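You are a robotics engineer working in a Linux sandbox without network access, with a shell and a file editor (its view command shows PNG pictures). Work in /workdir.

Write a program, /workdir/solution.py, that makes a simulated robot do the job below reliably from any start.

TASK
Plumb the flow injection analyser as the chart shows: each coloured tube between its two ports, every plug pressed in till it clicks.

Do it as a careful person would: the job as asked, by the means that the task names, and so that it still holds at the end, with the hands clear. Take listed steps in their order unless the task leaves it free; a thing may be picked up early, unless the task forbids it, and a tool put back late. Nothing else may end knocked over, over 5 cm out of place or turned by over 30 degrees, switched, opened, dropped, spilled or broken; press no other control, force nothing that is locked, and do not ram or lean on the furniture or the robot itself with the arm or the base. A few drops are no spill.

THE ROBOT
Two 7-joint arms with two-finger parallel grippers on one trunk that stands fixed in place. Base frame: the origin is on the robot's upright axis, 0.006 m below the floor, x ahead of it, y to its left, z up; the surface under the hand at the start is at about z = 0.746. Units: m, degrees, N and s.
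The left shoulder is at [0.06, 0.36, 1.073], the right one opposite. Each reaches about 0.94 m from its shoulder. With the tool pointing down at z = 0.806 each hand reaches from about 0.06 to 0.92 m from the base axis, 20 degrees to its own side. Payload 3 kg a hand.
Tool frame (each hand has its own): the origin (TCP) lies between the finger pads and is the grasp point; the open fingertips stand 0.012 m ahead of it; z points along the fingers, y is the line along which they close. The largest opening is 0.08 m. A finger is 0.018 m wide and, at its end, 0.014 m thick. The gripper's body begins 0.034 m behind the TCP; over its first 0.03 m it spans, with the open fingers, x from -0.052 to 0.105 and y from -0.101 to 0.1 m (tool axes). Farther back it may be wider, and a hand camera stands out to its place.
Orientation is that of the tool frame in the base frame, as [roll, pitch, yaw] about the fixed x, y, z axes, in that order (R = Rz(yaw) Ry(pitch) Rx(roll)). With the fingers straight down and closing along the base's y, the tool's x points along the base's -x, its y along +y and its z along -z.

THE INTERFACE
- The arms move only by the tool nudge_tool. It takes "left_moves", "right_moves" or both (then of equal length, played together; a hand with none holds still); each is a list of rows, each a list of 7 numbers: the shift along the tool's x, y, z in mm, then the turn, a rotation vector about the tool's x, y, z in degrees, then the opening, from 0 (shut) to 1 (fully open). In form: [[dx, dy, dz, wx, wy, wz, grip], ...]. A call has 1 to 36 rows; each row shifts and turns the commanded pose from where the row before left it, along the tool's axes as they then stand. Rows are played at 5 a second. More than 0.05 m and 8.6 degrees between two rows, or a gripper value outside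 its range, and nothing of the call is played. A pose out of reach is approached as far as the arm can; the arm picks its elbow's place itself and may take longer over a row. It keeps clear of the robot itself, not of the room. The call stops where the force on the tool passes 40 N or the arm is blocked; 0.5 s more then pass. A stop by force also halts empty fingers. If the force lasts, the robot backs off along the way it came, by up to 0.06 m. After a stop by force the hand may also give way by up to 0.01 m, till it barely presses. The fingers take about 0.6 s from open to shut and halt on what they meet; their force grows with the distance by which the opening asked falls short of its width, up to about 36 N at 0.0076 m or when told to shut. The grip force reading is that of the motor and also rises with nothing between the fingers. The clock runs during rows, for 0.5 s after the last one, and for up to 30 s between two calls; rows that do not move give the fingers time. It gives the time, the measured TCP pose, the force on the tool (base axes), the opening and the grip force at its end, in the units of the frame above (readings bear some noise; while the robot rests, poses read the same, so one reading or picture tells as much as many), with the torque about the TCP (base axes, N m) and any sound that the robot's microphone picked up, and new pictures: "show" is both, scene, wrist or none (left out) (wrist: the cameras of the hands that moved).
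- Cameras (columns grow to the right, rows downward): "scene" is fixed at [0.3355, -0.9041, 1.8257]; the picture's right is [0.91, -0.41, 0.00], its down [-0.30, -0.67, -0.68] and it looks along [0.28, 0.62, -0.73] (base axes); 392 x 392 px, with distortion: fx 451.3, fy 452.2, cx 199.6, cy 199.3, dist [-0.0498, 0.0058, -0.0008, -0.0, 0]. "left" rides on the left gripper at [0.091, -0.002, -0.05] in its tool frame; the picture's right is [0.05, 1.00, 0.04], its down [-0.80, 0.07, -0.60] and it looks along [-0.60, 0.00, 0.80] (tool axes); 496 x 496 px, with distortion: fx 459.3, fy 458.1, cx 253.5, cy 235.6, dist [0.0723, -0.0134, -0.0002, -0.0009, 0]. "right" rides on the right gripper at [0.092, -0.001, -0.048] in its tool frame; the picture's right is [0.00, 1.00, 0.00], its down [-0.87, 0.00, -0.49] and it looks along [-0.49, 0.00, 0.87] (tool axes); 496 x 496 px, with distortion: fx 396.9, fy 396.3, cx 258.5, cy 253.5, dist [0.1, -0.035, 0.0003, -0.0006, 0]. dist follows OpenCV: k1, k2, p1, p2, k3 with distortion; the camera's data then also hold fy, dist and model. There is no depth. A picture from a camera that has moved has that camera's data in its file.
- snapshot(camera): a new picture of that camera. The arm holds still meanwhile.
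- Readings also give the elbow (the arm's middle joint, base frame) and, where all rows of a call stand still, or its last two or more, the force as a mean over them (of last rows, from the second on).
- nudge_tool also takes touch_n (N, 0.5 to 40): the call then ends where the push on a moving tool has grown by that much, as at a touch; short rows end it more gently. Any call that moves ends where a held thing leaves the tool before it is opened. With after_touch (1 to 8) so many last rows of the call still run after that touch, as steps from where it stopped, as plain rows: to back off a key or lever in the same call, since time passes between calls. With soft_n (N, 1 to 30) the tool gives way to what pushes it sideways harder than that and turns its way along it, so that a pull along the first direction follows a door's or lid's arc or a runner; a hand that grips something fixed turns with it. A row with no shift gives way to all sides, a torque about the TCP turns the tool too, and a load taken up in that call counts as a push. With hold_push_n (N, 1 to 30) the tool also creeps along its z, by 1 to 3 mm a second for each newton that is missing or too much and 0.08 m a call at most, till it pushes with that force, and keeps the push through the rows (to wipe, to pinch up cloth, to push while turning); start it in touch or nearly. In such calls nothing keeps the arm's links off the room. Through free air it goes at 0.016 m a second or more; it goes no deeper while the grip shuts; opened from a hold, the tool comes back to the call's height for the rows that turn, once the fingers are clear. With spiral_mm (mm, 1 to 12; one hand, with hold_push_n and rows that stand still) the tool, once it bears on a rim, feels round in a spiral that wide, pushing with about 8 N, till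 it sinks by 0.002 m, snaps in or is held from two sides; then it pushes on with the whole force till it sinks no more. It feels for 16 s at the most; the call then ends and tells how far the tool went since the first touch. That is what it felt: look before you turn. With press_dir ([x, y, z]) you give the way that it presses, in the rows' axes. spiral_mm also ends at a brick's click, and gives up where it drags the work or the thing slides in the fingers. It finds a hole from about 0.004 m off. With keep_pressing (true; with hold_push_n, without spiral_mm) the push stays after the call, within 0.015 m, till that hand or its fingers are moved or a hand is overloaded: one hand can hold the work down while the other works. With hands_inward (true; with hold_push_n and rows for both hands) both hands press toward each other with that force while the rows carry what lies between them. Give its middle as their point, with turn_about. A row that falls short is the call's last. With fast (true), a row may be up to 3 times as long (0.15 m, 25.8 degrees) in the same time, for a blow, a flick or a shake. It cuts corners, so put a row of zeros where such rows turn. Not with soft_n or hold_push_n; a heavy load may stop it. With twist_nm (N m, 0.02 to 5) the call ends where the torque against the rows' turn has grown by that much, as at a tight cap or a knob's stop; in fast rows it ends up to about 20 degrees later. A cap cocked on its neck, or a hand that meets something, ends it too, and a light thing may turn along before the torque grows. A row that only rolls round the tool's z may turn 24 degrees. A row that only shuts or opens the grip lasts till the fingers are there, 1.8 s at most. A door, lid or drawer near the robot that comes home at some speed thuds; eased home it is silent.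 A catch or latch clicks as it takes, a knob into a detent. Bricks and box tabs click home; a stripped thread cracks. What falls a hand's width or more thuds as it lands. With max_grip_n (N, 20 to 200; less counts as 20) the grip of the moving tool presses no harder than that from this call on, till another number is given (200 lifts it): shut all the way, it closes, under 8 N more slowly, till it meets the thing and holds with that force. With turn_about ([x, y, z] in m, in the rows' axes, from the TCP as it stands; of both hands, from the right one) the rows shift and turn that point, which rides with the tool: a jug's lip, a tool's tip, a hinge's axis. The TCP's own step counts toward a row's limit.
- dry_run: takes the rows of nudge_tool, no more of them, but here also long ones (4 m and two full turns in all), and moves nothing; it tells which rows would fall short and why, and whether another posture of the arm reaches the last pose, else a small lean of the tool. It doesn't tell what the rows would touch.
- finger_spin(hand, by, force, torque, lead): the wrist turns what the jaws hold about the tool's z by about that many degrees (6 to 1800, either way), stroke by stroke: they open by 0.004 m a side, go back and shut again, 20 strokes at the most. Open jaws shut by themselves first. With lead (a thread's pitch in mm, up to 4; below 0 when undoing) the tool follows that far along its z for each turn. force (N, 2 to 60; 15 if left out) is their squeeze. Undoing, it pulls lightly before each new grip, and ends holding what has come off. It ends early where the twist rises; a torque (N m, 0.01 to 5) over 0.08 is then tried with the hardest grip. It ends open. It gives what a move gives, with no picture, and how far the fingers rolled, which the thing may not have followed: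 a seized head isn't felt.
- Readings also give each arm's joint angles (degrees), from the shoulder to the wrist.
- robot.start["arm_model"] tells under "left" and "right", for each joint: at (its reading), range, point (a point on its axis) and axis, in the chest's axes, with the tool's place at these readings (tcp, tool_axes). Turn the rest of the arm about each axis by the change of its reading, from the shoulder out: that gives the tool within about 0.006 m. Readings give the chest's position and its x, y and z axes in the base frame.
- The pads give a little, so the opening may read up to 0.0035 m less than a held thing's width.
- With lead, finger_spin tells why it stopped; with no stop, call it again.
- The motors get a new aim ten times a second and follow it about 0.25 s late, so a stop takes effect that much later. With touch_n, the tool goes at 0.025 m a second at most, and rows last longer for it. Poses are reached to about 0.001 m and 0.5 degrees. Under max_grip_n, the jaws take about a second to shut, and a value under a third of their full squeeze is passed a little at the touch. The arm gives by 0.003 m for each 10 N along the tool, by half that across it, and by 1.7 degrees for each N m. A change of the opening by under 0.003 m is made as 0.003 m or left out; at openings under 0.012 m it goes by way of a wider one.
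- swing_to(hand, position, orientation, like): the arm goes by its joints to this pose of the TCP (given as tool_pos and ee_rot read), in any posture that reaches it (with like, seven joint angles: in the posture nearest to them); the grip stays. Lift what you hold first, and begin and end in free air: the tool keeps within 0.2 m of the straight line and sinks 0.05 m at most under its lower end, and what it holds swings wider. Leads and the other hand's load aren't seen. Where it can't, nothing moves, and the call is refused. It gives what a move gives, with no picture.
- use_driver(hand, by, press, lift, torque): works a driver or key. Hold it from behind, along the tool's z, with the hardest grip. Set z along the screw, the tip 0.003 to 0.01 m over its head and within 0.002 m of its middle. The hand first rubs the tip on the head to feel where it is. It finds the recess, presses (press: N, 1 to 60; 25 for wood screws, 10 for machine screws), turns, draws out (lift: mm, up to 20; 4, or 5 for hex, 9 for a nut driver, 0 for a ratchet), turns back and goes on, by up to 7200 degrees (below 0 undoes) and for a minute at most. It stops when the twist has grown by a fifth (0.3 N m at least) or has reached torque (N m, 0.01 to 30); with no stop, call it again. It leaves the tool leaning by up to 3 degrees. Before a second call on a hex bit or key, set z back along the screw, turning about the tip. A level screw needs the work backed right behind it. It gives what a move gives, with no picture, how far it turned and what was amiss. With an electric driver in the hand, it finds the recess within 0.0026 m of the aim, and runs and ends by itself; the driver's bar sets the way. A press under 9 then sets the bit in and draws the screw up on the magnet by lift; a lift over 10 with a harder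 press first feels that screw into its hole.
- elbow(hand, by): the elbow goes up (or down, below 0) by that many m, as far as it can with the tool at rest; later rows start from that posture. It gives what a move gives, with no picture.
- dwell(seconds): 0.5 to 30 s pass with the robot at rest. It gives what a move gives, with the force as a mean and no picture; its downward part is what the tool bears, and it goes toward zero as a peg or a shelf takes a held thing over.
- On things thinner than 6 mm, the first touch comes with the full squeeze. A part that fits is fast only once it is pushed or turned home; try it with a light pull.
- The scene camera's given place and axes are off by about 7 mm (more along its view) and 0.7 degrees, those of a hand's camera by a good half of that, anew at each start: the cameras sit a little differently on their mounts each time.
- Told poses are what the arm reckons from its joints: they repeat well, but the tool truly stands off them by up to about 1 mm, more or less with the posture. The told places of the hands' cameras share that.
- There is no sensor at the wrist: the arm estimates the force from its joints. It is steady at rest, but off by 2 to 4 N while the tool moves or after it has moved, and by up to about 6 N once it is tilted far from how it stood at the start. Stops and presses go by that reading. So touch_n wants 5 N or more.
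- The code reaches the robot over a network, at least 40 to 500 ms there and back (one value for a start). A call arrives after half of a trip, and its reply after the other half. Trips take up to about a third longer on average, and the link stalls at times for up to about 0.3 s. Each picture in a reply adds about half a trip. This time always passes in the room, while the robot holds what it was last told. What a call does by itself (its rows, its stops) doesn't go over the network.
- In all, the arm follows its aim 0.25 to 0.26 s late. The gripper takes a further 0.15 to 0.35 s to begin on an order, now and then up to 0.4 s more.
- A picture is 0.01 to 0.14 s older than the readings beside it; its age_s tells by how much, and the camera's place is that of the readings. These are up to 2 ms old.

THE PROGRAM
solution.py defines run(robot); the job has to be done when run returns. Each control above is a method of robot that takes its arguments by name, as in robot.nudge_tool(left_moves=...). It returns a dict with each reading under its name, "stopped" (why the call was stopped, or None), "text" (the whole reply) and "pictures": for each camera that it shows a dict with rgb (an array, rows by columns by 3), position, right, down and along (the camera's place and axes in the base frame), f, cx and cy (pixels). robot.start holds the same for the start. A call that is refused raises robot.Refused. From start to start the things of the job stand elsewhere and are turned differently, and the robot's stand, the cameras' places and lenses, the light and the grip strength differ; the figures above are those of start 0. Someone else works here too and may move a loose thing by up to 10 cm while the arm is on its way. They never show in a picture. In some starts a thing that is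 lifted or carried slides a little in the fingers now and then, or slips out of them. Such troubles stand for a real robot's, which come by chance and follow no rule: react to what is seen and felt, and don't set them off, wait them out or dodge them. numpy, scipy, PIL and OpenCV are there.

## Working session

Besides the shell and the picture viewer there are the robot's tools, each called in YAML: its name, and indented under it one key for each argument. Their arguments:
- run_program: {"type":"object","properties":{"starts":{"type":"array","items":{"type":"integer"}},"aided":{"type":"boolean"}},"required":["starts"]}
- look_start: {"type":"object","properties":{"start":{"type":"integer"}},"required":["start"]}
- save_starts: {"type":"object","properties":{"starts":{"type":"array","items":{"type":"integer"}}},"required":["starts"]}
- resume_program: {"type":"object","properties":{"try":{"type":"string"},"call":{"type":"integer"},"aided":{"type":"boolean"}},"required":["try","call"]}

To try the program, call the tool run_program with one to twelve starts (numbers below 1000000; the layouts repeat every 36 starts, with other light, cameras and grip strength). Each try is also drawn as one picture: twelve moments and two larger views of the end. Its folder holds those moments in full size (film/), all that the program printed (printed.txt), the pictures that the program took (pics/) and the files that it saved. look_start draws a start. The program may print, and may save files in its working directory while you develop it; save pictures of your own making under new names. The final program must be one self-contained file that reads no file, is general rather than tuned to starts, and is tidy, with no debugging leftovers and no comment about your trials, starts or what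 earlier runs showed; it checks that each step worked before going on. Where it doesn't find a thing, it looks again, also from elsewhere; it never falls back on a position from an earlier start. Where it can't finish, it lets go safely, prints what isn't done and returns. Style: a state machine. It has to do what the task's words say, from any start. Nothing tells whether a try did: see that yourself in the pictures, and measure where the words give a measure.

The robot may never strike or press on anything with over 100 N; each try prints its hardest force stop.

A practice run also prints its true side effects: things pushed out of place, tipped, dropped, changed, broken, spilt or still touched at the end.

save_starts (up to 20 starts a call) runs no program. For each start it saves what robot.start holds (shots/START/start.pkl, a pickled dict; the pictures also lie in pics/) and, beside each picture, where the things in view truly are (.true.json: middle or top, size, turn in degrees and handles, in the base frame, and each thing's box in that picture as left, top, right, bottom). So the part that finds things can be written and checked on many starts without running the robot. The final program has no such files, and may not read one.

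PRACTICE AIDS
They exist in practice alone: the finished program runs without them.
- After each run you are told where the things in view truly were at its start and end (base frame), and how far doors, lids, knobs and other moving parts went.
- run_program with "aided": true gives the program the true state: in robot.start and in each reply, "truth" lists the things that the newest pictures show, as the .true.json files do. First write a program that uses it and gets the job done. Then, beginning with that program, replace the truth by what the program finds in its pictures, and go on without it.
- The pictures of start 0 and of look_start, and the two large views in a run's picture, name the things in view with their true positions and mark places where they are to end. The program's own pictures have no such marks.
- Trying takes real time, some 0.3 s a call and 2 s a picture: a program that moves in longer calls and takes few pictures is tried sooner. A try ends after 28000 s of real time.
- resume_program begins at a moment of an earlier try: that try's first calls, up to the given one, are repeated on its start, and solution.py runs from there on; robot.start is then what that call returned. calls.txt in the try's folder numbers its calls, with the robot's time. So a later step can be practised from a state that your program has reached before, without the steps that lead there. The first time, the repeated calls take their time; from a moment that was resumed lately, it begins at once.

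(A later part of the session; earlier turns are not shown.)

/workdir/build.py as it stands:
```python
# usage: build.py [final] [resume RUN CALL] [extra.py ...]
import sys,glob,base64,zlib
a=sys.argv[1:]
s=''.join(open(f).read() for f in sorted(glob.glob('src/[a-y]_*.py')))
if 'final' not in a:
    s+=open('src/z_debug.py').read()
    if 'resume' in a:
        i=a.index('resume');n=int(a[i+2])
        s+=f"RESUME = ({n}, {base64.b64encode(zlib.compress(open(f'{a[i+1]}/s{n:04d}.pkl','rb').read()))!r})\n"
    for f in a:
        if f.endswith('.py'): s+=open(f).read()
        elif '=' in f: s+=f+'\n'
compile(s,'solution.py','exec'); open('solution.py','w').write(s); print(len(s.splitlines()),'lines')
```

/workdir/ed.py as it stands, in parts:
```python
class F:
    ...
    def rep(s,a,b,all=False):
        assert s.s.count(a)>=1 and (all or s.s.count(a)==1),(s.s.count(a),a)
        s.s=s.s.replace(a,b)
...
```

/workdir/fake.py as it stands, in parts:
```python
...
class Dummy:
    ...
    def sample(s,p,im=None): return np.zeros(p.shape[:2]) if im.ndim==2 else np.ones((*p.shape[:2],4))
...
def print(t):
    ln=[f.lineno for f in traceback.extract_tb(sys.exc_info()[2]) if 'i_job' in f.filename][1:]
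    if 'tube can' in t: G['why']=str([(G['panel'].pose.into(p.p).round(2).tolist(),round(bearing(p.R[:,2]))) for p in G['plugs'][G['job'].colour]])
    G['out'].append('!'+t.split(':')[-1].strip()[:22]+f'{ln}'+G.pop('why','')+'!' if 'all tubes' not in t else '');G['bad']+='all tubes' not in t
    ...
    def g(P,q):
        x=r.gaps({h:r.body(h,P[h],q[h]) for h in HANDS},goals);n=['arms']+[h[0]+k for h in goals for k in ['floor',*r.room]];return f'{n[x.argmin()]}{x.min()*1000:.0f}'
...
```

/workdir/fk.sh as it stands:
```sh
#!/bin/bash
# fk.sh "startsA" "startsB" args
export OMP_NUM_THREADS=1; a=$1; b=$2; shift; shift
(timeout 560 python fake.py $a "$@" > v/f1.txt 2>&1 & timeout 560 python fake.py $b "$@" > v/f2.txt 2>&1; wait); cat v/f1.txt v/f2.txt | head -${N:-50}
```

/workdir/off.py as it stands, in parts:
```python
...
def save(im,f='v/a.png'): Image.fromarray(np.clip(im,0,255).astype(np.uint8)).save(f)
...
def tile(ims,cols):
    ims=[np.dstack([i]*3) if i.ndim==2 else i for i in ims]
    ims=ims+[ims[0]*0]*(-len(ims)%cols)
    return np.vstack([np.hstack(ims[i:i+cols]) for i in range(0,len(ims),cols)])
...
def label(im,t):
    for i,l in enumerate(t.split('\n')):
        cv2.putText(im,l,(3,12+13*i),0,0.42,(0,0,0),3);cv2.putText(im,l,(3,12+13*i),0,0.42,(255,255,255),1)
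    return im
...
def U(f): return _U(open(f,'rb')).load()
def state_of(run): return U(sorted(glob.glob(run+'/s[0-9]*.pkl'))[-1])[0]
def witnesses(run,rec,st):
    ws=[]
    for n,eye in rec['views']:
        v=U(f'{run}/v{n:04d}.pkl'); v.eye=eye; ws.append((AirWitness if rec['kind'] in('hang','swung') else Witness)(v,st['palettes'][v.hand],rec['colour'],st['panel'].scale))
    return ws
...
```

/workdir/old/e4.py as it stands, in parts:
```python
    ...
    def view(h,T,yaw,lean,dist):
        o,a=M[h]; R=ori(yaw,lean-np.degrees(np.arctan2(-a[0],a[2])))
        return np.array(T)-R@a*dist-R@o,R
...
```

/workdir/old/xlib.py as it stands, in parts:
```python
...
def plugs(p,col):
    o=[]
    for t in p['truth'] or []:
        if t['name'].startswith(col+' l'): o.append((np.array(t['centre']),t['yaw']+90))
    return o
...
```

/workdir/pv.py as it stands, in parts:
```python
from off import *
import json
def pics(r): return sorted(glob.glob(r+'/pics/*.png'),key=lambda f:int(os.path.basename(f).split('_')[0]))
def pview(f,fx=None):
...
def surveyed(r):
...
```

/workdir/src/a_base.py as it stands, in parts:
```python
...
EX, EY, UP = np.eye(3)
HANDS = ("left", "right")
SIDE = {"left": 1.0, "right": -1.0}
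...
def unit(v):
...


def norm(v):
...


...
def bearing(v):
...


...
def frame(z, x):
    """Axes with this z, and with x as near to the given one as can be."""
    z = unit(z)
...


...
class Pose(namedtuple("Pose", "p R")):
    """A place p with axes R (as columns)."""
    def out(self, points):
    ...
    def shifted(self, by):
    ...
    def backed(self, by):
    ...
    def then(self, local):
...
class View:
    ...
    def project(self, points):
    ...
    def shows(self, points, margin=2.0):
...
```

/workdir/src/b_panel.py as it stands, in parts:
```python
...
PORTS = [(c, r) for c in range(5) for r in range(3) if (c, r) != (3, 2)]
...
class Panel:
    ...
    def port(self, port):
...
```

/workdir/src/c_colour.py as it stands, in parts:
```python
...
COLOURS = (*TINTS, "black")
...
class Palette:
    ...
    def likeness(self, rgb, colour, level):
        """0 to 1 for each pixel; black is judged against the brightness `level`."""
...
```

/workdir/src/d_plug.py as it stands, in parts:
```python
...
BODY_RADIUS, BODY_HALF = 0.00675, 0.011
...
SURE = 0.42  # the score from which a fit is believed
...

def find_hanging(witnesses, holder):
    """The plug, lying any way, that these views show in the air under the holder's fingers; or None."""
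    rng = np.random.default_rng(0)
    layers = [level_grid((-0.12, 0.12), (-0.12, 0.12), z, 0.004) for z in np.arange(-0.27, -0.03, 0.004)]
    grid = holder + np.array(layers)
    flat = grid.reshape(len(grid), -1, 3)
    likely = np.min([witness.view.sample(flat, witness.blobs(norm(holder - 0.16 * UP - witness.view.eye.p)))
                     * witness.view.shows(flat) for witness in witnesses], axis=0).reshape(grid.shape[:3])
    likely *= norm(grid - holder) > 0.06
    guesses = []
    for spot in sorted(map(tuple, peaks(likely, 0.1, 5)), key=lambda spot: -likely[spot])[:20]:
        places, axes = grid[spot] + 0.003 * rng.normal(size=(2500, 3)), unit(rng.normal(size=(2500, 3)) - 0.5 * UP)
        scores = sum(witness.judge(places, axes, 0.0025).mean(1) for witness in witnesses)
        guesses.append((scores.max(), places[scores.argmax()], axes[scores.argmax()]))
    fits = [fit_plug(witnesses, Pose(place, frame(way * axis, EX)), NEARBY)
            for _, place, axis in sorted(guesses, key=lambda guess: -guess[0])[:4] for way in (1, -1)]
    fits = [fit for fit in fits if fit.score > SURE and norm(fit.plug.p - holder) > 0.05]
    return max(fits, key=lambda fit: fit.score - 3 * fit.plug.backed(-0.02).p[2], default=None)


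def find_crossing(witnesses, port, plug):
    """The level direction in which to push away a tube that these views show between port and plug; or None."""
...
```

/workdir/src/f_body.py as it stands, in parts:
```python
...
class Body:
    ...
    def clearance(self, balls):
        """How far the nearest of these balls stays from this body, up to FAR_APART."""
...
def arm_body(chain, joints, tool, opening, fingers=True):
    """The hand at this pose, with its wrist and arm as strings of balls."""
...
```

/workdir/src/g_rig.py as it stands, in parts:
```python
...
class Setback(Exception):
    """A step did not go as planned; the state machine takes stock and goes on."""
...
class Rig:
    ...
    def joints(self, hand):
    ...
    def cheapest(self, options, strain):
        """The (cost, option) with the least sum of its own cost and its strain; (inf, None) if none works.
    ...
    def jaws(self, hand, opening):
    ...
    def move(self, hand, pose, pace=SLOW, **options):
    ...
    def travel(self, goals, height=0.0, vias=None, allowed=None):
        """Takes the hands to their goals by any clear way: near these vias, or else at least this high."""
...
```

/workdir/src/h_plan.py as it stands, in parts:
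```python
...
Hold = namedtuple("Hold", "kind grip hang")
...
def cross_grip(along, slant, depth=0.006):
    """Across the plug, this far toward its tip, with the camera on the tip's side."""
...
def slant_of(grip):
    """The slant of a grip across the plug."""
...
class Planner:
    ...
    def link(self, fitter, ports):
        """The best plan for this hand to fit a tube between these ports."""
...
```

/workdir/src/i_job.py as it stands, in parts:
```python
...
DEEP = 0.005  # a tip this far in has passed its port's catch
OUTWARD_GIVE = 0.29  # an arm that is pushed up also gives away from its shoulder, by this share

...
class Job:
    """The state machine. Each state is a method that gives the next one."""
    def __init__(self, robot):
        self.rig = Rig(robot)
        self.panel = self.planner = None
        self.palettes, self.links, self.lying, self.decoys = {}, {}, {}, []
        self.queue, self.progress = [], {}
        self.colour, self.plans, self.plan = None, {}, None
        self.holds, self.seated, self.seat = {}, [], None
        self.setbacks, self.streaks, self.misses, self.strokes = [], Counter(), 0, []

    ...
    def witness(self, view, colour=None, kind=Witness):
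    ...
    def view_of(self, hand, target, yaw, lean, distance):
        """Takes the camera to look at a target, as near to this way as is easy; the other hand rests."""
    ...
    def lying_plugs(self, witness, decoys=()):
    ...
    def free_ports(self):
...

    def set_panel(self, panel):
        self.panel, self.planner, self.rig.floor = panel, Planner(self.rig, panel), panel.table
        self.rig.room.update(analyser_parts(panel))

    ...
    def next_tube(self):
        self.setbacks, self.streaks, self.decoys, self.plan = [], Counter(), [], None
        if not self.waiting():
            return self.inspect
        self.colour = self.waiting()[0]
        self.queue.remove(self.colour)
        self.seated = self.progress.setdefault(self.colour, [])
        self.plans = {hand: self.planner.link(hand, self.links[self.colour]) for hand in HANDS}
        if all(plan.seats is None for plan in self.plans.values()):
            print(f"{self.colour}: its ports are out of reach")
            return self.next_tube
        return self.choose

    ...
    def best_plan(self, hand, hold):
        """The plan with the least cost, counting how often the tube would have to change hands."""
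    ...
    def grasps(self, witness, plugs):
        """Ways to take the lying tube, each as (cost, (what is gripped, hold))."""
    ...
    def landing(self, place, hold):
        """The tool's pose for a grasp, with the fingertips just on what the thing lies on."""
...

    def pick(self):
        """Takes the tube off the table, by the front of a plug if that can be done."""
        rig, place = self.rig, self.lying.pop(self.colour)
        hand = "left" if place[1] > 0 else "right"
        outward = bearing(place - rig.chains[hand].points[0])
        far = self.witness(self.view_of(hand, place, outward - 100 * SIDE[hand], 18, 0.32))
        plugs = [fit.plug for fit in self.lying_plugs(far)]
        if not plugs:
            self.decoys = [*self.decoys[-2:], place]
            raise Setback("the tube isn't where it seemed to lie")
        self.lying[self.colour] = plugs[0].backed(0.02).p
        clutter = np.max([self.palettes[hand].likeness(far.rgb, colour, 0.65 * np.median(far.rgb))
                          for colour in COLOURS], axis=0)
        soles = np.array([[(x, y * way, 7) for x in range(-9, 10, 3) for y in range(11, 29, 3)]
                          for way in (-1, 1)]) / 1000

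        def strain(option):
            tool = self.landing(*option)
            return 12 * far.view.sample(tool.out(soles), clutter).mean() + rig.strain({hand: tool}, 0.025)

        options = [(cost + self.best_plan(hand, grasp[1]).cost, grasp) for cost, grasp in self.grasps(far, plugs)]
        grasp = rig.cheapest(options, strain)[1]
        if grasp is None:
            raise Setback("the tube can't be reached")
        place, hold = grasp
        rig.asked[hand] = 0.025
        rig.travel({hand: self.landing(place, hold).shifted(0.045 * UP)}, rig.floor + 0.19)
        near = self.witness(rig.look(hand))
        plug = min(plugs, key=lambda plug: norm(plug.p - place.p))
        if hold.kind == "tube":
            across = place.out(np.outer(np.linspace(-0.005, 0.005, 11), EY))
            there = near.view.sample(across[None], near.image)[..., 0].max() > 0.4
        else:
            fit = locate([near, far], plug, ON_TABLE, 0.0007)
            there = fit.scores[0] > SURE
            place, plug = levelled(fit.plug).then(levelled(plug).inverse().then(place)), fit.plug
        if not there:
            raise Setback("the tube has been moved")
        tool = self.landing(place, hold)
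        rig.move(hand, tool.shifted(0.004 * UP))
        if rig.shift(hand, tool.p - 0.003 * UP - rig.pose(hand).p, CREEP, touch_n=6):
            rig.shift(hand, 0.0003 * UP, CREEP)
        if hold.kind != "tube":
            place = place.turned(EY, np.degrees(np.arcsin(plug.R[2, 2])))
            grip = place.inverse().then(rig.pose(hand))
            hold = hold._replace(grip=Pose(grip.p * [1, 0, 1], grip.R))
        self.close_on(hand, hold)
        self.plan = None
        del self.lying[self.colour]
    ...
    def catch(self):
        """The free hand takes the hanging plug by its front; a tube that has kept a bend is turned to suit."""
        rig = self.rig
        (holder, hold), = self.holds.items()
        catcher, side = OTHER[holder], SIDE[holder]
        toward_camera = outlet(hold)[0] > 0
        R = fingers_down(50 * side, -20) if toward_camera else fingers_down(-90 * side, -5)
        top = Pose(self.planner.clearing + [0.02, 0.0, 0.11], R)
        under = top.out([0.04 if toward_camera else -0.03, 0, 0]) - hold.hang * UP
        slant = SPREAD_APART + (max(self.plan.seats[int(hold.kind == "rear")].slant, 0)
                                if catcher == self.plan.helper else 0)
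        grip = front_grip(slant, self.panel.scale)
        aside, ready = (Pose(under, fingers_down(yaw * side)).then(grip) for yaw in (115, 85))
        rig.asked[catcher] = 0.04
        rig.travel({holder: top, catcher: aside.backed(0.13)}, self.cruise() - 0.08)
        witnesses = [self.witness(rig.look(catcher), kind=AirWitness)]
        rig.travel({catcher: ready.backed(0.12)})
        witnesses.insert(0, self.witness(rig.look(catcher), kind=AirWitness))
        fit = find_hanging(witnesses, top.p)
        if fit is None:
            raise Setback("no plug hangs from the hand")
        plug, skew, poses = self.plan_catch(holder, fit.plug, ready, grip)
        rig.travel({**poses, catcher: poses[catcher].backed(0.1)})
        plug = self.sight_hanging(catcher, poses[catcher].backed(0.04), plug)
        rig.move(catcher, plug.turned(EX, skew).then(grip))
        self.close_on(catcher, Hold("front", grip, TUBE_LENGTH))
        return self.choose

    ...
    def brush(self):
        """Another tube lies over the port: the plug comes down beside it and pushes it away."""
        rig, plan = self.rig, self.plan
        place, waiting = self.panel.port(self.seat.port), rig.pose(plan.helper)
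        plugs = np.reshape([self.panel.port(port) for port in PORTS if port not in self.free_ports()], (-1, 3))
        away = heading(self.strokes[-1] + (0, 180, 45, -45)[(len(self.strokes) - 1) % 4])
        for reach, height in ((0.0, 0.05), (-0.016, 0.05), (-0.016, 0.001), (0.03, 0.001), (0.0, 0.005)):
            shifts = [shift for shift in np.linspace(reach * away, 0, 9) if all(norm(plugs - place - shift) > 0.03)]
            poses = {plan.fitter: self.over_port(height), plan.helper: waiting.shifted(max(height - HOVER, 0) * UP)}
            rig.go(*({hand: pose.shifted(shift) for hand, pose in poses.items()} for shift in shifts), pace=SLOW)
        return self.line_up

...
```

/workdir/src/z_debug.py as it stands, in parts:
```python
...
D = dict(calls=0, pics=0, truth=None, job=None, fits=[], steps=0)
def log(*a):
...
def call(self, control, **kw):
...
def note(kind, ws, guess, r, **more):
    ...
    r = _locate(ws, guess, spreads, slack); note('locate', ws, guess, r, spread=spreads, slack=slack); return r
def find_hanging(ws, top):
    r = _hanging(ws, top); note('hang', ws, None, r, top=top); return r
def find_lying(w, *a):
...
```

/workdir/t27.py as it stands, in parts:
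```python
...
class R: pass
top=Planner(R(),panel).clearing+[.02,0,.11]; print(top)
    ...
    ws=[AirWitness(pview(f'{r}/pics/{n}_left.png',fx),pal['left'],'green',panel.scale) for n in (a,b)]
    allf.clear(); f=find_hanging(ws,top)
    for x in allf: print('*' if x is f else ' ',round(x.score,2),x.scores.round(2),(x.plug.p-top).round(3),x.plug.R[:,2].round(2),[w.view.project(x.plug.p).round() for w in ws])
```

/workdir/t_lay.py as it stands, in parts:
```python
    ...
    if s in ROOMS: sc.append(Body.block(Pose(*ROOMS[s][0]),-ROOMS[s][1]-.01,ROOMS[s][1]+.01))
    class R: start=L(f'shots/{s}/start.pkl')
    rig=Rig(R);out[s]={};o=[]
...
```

View /workdir/v/a.png

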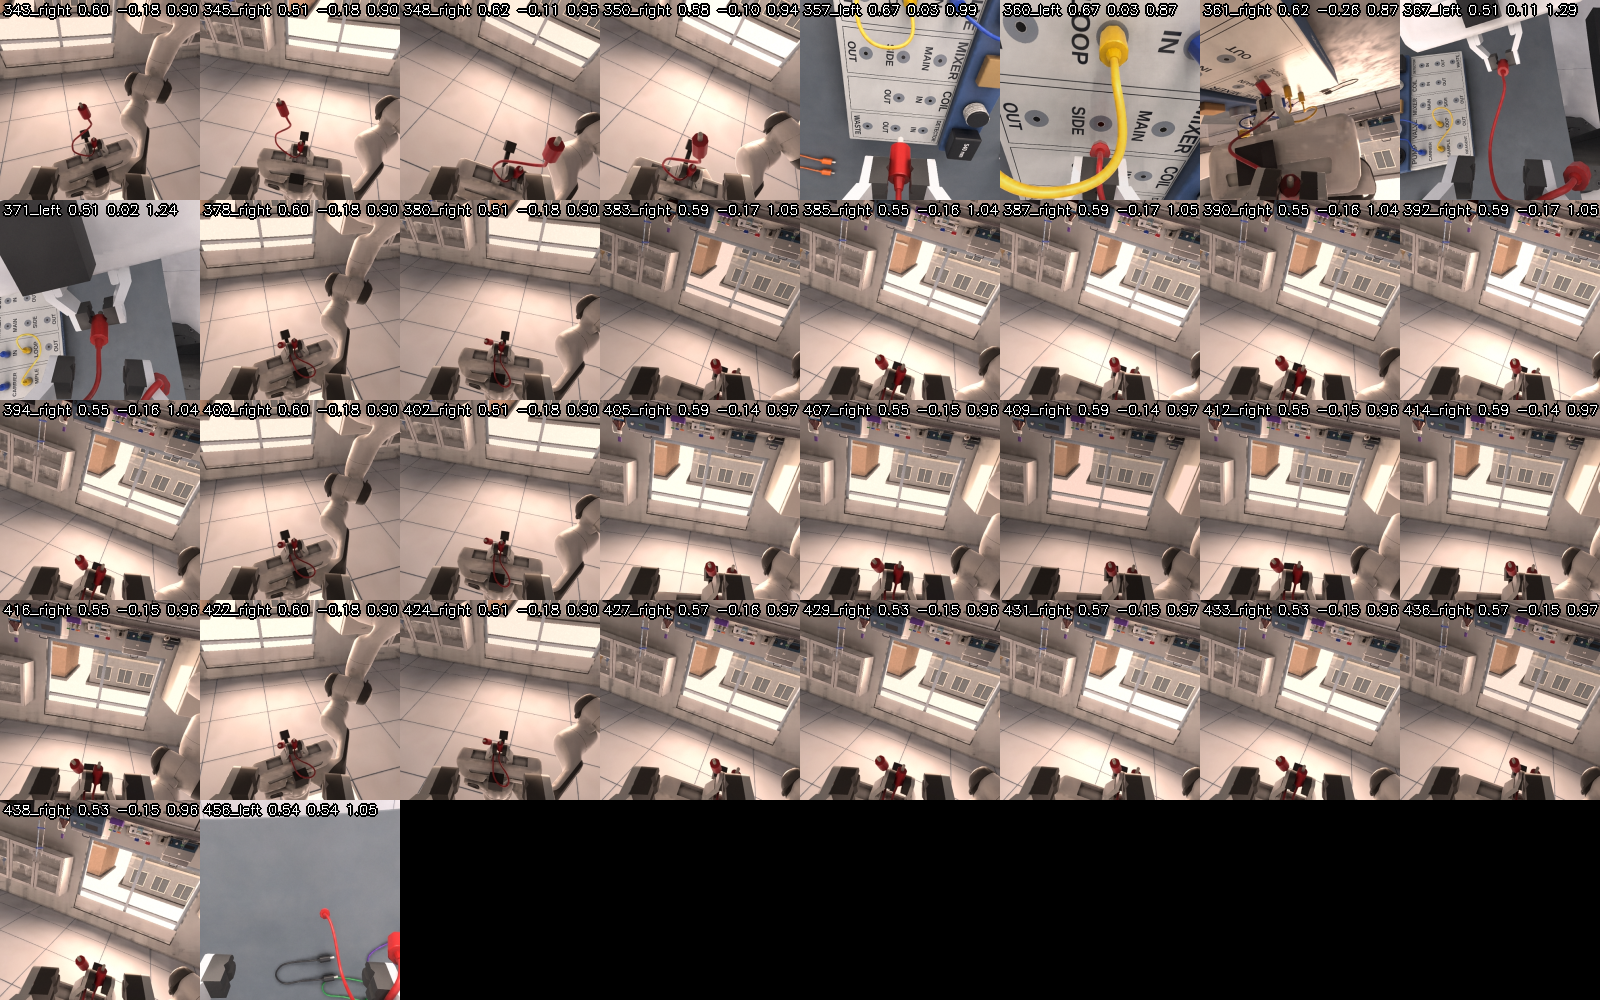

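```bash
cd /workdir && cat > e1.py <<'E'
from ed import F
with F('d_plug') as f:
    f.rep('''def find_hanging(witnesses, holder):
    """The plug, lying any way, that these views show in the air under the holder's fingers; or None."""
''','''def find_hanging(witnesses, holder, hang):
    """The plug, lying any way, that these views show in the air under the holder's fingers; or None.

    One that points down is preferred, and one that is low, as far as the tube can hang.
    """
''')
    f.rep('''    fits = [fit for fit in fits if fit.score > SURE and norm(fit.plug.p - holder) > 0.05]
    return max(fits, key=lambda fit: fit.score - 3 * fit.plug.backed(-0.02).p[2], default=None)
''','''    fits = [fit for fit in fits if fit.score > SURE and norm(fit.plug.p - holder) > 0.05
            and all(witness.view.shows(fit.plug.p, 25) for witness in witnesses)]
    return max(fits, default=None,
               key=lambda fit: fit.score + 3 * min(holder[2] - fit.plug.p[2], hang) - 0.06 * fit.plug.R[2, 2])
''')
with F('i_job') as f:
    f.rep("find_hanging(witnesses, top.p)","find_hanging(witnesses, top.p, hold.hang)")
    f.rep('''OUTWARD_GIVE = 0.29''','''PICK_OPENING = 0.025
SOLES = np.array([[(x, y * way, 7) for x in range(-9, 10, 3) for y in range(11, 29, 3)]
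                  for way in (-1, 1)]) / 1000  # what the fingertips cover at that opening
OUTWARD_GIVE = 0.29''')
    f.rep("self.palettes, self.links, self.lying, self.decoys = {}, {}, {}, []","self.palettes, self.links, self.lying, self.decoys, self.fumbles = {}, {}, {}, [], []")
    f.rep("self.setbacks, self.streaks, self.decoys, self.plan = [], Counter(), [], None","self.setbacks, self.streaks, self.decoys, self.fumbles, self.plan = [], Counter(), [], [], None")
    f.rep('''    def set_panel(self, panel):''','''    def plugged_places(self):
        return np.reshape([self.panel.port(port) for port in PORTS if port not in self.free_ports()], (-1, 3))

    def set_panel(self, panel):''')
    f.rep('''        plugs = np.reshape([self.panel.port(port) for port in PORTS if port not in self.free_ports()], (-1, 3))
        away''','''        plugs = self.plugged_places()
        away''')
    f.rep('''    def pick(self):
''','''    def clutter(self, witness):
        """A picture that is bright where this view shows a tube, a plug or a plug's white tip."""
        palette, rgb = self.palettes[witness.view.hand], witness.rgb
        around = cv2.medianBlur(rgb.mean(-1).astype(np.uint8), 25) + np.float32(1)
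        tips = ndimage.maximum_filter(np.clip((rgb.mean(-1) / around - 1.3) / 0.2, 0, 1), 5)
        return np.max([tips, *(palette.likeness(rgb, colour, 0.65 * np.median(rgb)) for colour in COLOURS)], axis=0)

    def best_grasp(self, witness, plugs):
        """A grasp with room for the fingers and the palm, away from where a grasp has just failed."""
        rig, hand, clutter = self.rig, witness.view.hand, self.clutter(witness)
        standing = np.reshape([(*place + height * UP, BODY_RADIUS) for place in self.plugged_places()
                               for height in (0.007, 0.015, 0.023)], (-1, 4))

        def strain(option):
            tool = self.landing(*option)
            cost = 12 * witness.view.sample(tool.out(SOLES), clutter).mean()
            cost += 3 * sum(norm(tool.p - fumble) < 0.01 for fumble in self.fumbles)
            cost += 20 * (arm_body(rig.chains[hand], rig.joints(hand), tool, PICK_OPENING).clearance(standing) < 0.003)
            return cost + rig.strain({hand: tool}, PICK_OPENING)

        options = [(cost + self.best_plan(hand, grasp[1]).cost, grasp) for cost, grasp in self.grasps(witness, plugs)]
        grasp = rig.cheapest(options, strain)[1]
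        if grasp is None:
            raise Setback("the tube can't be reached")
        return grasp

    def pick(self):
''')
    a=f.s.index("        clutter = np.max([self.palettes[hand]"); b=f.s.index("        rig.travel({hand: self.landing(place, hold)")
    f.s=f.s[:a]+"        place, hold = self.best_grasp(far, plugs)\n        rig.asked[hand] = PICK_OPENING\n"+f.s[b:]
    f.rep('''        rig.move(hand, tool.shifted(0.004 * UP))
''','''        self.fumbles.append(tool.p)
        rig.move(hand, tool.shifted(0.004 * UP), touch_n=12)
''')
    f.rep('''        self.plan = None
        del self.lying''','''        self.plan, self.fumbles = None, []
        del self.lying''')
with F('z_debug') as f:
    f.rep("def find_hanging(ws, top):\n    r = _hanging(ws, top); note('hang', ws, None, r, top=top)","def find_hanging(ws, top, hang):\n    r = _hanging(ws, top, hang); note('hang', ws, None, r, top=top, hang=hang)")
E
cat ed.py; PYTHONPATH=. python e1.py && diff -r old/src_024 src | grep -c '^[<>]'; sed -i 's/find_hanging(ws,top)/find_hanging(ws,top,.18)/' t27.py; python t27.py | grep '\*'; cat fs.sh; grep -n "find_hanging" *.py | grep -v solution | cut -c1-150
```

```text
class F:
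    def __init__(s,n): s.n='/workdir/src/'+n+'.py'; s.s=open(s.n).read()
    def __enter__(s): return s
    def __exit__(s,t,*a):
        if t is None: open(s.n,'w').write(s.s)
    def rep(s,a,b,all=False):
        assert s.s.count(a)>=1 and (all or s.s.count(a)==1),(s.s.count(a),a)
        s.s=s.s.replace(a,b)
    def between(s,a,b,new):
        assert s.s.count(a)==1,(s.s.count(a),a)
        i=s.s.index(a);j=s.s.index(b,i+1) if b else len(s.s);s.s=s.s[:i]+new+s.s[j:]
79
* 0.83 [0.83 0.87] [ 0.01   0.032 -0.166] [-0.12  0.06 -0.99] [array([297., 218.]), array([295., 213.])]
* 0.85 [0.84 0.87] [ 0.01   0.032 -0.168] [-0.12  0.08 -0.99] [array([299., 213.]), array([292., 212.])]
./fk.sh "$@" > /dev/null; for f in v/f1.txt v/f2.txt; do python - $f <<'P'
import sys,re
s=None
for l in open(sys.argv[1]):
    if 'sim' in l: s=l.split()[0]; d=re.findall(r"'dev': (\d+)",l); (int(d[0])>15 or 'badswing' in l) and print(l.strip())
    elif 'Error' in l or 'File' in l: print(l.rstrip())
    else:
        for m in re.finditer(r'(\S+ +\S+ +\S+ +)?![^!]*!',l):
            if 'has turned' not in m.group(0): print(s,l.split()[0],m.group(0)[:140])
P
done | head -${N:-40}
e1.py:3:    f.rep('''def find_hanging(witnesses, holder):
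e1.py:5:''','''def find_hanging(witnesses, holder, hang):
e1.py:19:    f.rep("find_hanging(witnesses, top.p)","find_hanging(witnesses, top.p, hold.hang)")
e1.py:72:    f.rep("def find_hanging(ws, top):\n    r = _hanging(ws, top); note('hang', ws, None, r, top=top)","def find_hanging(ws, top, hang):\n    
fake.py:50:def find_hanging(w,top):
t27.py:5:find_hanging.__globals__['fit_plug']=fit_plug
t27.py:11:    allf.clear(); f=find_hanging(ws,top,.18)
t_hang.py:14:        r=find_hanging(ws,x['top']) if kind=='hang' else (relocate(ws,x['guess']) if 'relocate' in globals() else fit_plug(ws,x['guess'],
```

```bash
cd /workdir && sed -i 's/^def find_hanging(w,top):/def find_hanging(w,top,hang=0):/' fake.py && nproc && cat > tr.py <<'E'
from pv import *
import multiprocessing as mp
def jobat(f):
    j=Job.__new__(Job); d,n=U(f); j.__dict__.update(d); j.fumbles=[]; return j,n
def desc(g): return f"{g[1].kind} s{slant_of(g[1].grip):.0f} {g[0].then(g[1].grip).p.round(3)[:2]} yaw{bearing(g[0].R[:,2]):.0f}"
def one(r):
    out=[];fs=U(r+'/fits.pkl'); ss=sorted(glob.glob(r+'/s[0-9]*.pkl')); nh=np_=0
    before=lambda n:[s for s in ss if int(s[-8:-4])<n][-1]
    seen=set()
    for rec in fs:
        n=rec['views'][0][0]
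        if rec['kind']=='hang':
            j,_=jobat(before(n)); ws=witnesses(r,rec,j.__dict__); nh+=1
            f=find_hanging(ws,rec['top'],next(iter(j.holds.values())).hang)
            if f is None or norm(f.plug.p-rec['fit'].plug.p)>.003 or f.plug.R[:,2]@rec['fit'].plug.R[:,2]<.95: out.append(f'{r} {n} HANG differs {f and f.plug.p} {rec["fit"].plug.p}')
        if rec['kind']=='lying' and n not in seen:
            seen.add(n); np_+=1; plugs=[x['fit'].plug for x in fs if x['kind']=='lying' and x['views'][0][0]==n]; res=[]
            for old in (1,0):
                j,_=jobat(before(n)); w=witnesses(r,rec,j.__dict__)[0]; j.rig.whim=0
                if old:
                    j.plugged_places=lambda:[]; j.clutter=lambda w:np.max([j.palettes[w.view.hand].likeness(w.rgb,c,.65*np.median(w.rgb)) for c in COLOURS],0)
                try: res.append(desc(j.best_grasp(w,plugs)))
                except Setback as e: res.append(str(e))
            if res[0]!=res[1]: out.append(f'{r[5:]} {n} {j.colour} {res[0]} -> {res[1]}')
    return out,nh,np_
if __name__=='__main__':
    with mp.Pool(os.cpu_count() and 4) as p: R=p.map(one,sorted(glob.glob('runs/02[03]_start*')),1)
    for o,_,_ in R:
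        for l in o: print(l)
    print(sum(x[1] for x in R),sum(x[2] for x in R))
E
time OMP_NUM_THREADS=1 OPENBLAS_NUM_THREADS=1 timeout 560 python tr.py
```

```text
2
020_start1 50 blue front s10 [ 0.727 -0.156] yaw-73 -> front s10 [ 0.73  -0.155] yaw-58
023_start45 396 green front s10 [0.715 0.303] yaw1 -> front s10 [0.715 0.307] yaw16
023_start46 382 green front s-0 [0.578 0.15 ] yaw-31 -> front s-0 [0.554 0.108] yaw-31
261 171
real	4m55.259s
user	9m31.552s
sys	0m2.322s
```

save_starts:
  starts: [30,32,33]

```text
shots/30: start.pkl, pics/000_scene.true.json, pics/000_right.true.json, pics/000_left.true.json
shots/32: start.pkl, pics/000_scene.true.json, pics/000_right.true.json, pics/000_left.true.json
shots/33: start.pkl, pics/000_scene.true.json, pics/000_right.true.json, pics/000_left.true.json
```

```bash
cd /workdir && cat > tp.py <<'E'
from tr import *
links=state_of('runs/023_start44')['links']
ims=[]
for s,c,ns in ((32,'black',(1024,1038,1109,1140)),(30,'green',(571,584)),(33,'orange',None)):
    r=f'runs/024_start{s}'; panel,fx,pal=surveyed(r)
    class R: start=L(f'shots/{s}/start.pkl')
    j=Job(R()); j.rig.fixes=fx; j.set_panel(panel); j.palettes=pal; j.links=links; j.colour=c
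    order=['blue','yellow','red','green','orange','purple','black']
    j.progress={k:list(links[k]) for k in order[:order.index(c)]}; j.seated=[]
    j.plans={h:j.planner.link(h,links[c]) for h in HANDS}
    if ns is None:
        ns=[int(os.path.basename(f).split('_')[0]) for f in pics(r)]; ns=[n for n in ns if 555<n<590]; print(ns)
    for n in ns:
        w=j.witness(pview(glob.glob(f'{r}/pics/{n}_*.png')[0],fx)); plugs=[f.plug for f in j.lying_plugs(w)]
        if not plugs or w.view.eye.p[2]<.95: continue
        j.fumbles=[]; im=w.view.rgb.copy(); im[...,0]=np.maximum(im[...,0],255*j.clutter(w))
        for k in range(4):
            j.rig.whim=1.5*k; g=j.best_grasp(w,plugs); t=j.landing(*g); print(s,n,k,desc(g)); j.fumbles.append(t.p)
            for sole in t.out(SOLES): cv2.polylines(im,[cv2.convexHull(w.view.project(sole).round().astype(np.int32))],True,[(0,255,0),(255,255,0),(0,255,255),(0,0,255)][k],1)
        u,v=np.clip(w.view.project(plugs[0].backed(.03).p).astype(int),110,385)
        ims.append(label(cv2.resize(im[v-110:v+110,u-110:u+110],(380,380)),f'{s} {n}'))
save(tile(ims,4))
E
python tp.py
```

```text
32 1024 0 front s10 [0.61  0.303] yaw36
32 1024 1 front s10 [0.599 0.319] yaw31
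32 1024 2 front s10 [0.61  0.303] yaw36
32 1024 3 tube s-0 [0.551 0.302] yaw17
32 1038 0 front s10 [0.612 0.299] yaw21
32 1038 1 front s10 [0.612 0.299] yaw21
32 1038 2 tube s10 [0.57  0.274] yaw37
32 1038 3 tube s10 [0.511 0.242] yaw-19
32 1109 0 front s10 [0.61  0.303] yaw37
32 1109 1 tube s10 [0.554 0.262] yaw40
32 1109 2 tube s10 [0.569 0.275] yaw54
32 1109 3 tube s10 [0.53  0.245] yaw29
32 1140 0 front s10 [0.599 0.314] yaw46
32 1140 1 front s10 [0.609 0.303] yaw39
32 1140 2 front s10 [0.596 0.316] yaw61
32 1140 3 tube s10 [0.562 0.267] yaw40
30 571 0 front s10 [0.679 0.196] yaw20
30 571 1 body s-0 [0.666 0.191] yaw5
30 571 2 body s-170 [0.668 0.144] yaw-13
30 571 3 tube s-0 [0.599 0.187] yaw4
30 584 0 front s5 [0.679 0.192] yaw3
30 584 1 front s-0 [0.681 0.141] yaw-11
30 584 2 body s-0 [0.669 0.144] yaw-14
30 584 3 body s20 [0.668 0.192] yaw21
[558, 559, 585, 589]
33 585 0 front s5 [ 0.813 -0.259] yaw-31
33 585 1 body s-0 [ 0.818 -0.223] yaw-42
33 585 2 body s-0 [ 0.802 -0.252] yaw-31
33 585 3 tube s10 [ 0.762 -0.229] yaw-47
```

View /workdir/v/a.png

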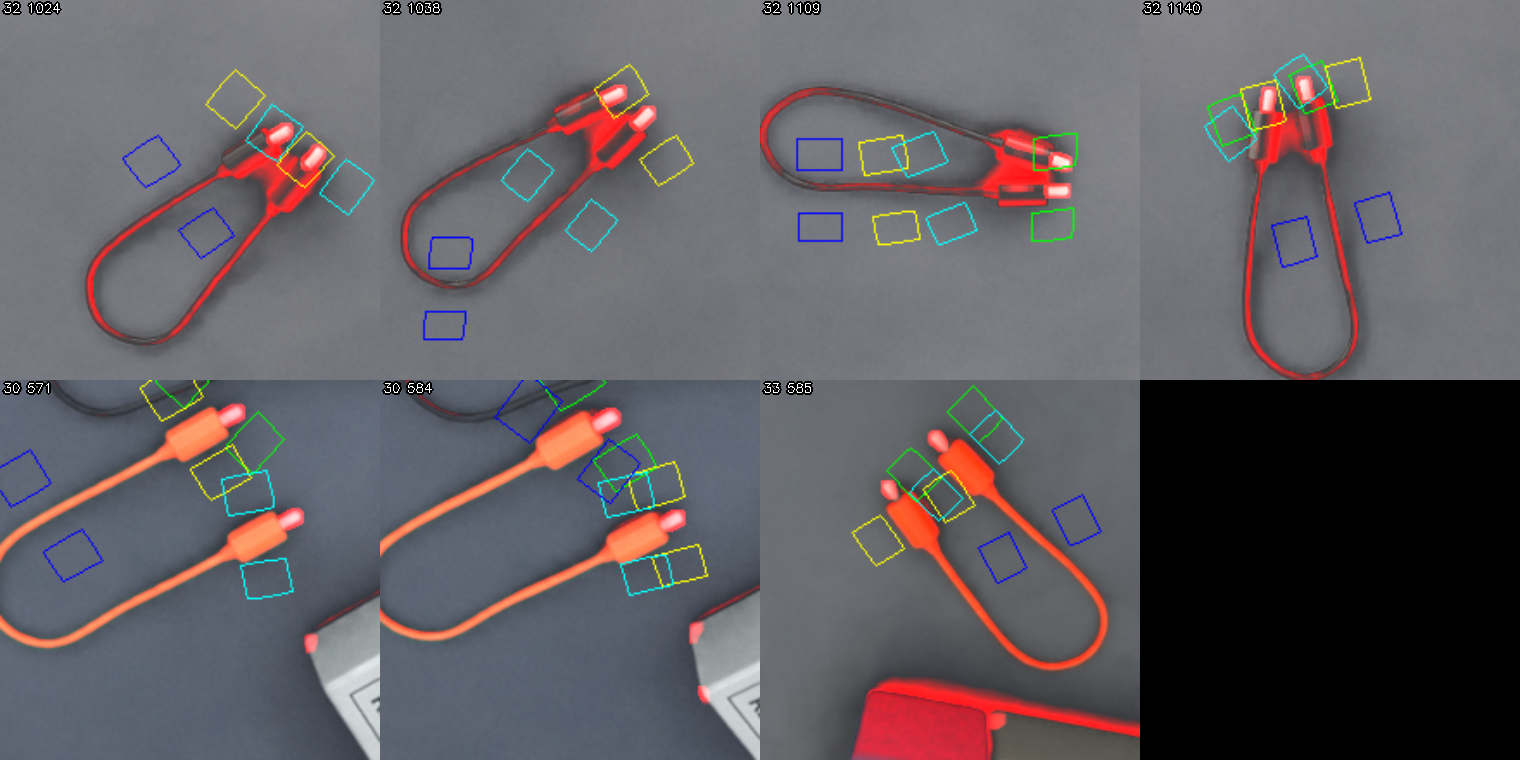

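```bash
cd /workdir && PYTHONPATH=. python - <<'E'
from ed import F
with F('i_job') as f:
    f.rep('''            cost = 12 * witness.view.sample(tool.out(SOLES), clutter).mean()
''','''            covered = witness.view.sample(tool.out(SOLES), clutter).mean(1)
            cost = np.sum(5 * covered + 40 * covered ** 3)
''')
E
python tp.py | awk '$3<2'
cat > x6.py <<'E'
_pick = Job.pick
D['crowded'] = set()
def pick(self):
    rig = self.rig
    if self.colour not in D['crowded']:
        D['crowded'].add(self.colour)
        place = self.lying[self.colour]; hand = "left" if place[1] > 0 else "right"
        outward = bearing(place - rig.chains[hand].points[0])
        far = self.witness(self.view_of(hand, place, outward - 100 * SIDE[hand], 18, 0.32))
        plugs = [fit.plug for fit in self.lying_plugs(far)]
        if len(plugs) == 2 and 0.03 < norm(plugs[0].p - plugs[1].p) < 0.055:
            mid = Pose((plugs[0].p + plugs[1].p) / 2, frame(unit((plugs[0].R[:, 2] + plugs[1].R[:, 2]) * [1, 1, 0]), UP))
            tool = self.landing(mid, Hold('body', cross_grip(0, 0), 0)).shifted(0.004 * UP)
            st = np.reshape([(*p + 0.02 * UP, 0.01) for p in self.plugged_places()], (-1, 4))
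            if rig.strain({hand: tool}, 0.075) < 5 and arm_body(rig.chains[hand], rig.joints(hand), tool, 0.075).clearance(st) > 0.004:
                rig.asked[hand] = 0.075
                rig.travel({hand: tool.shifted(0.05 * UP)}, rig.floor + 0.19)
                with contextlib.suppress(Setback):
                    rig.move(hand, tool, touch_n=8)
                    w = (0.028, 0.034, 0.029, 0.04)[len(D['crowded']) % 4]
                    for x in (0.06, 0.05, 0.042, w): rig.jaws(hand, x)
                    rig.call('dwell', seconds=2.0)
                    for x in (w + 0.005, w + 0.012, 0.06): rig.jaws(hand, x)
                    log('CROWDED', self.colour, w)
                rig.move(hand, tool.shifted(0.06 * UP))
    return _pick(self)
Job.pick = pick
E
python build.py x6.py
```

```text
32 1024 0 front s10 [0.612 0.3  ] yaw21
32 1024 1 tube s10 [0.57  0.274] yaw37
32 1038 0 front s10 [0.612 0.299] yaw21
32 1038 1 tube s10 [0.562 0.268] yaw39
32 1109 0 front s10 [0.611 0.3  ] yaw22
32 1109 1 tube s10 [0.554 0.262] yaw40
32 1140 0 front s10 [0.596 0.316] yaw61
32 1140 1 front s10 [0.611 0.3  ] yaw24
30 571 0 front s10 [0.679 0.196] yaw20
30 571 1 body s-0 [0.666 0.191] yaw5
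30 584 0 front s5 [0.679 0.192] yaw3
30 584 1 front s-0 [0.681 0.141] yaw-11
33 585 0 front s5 [ 0.813 -0.259] yaw-31
33 585 1 body s-0 [ 0.818 -0.223] yaw-42
2227 lines
```

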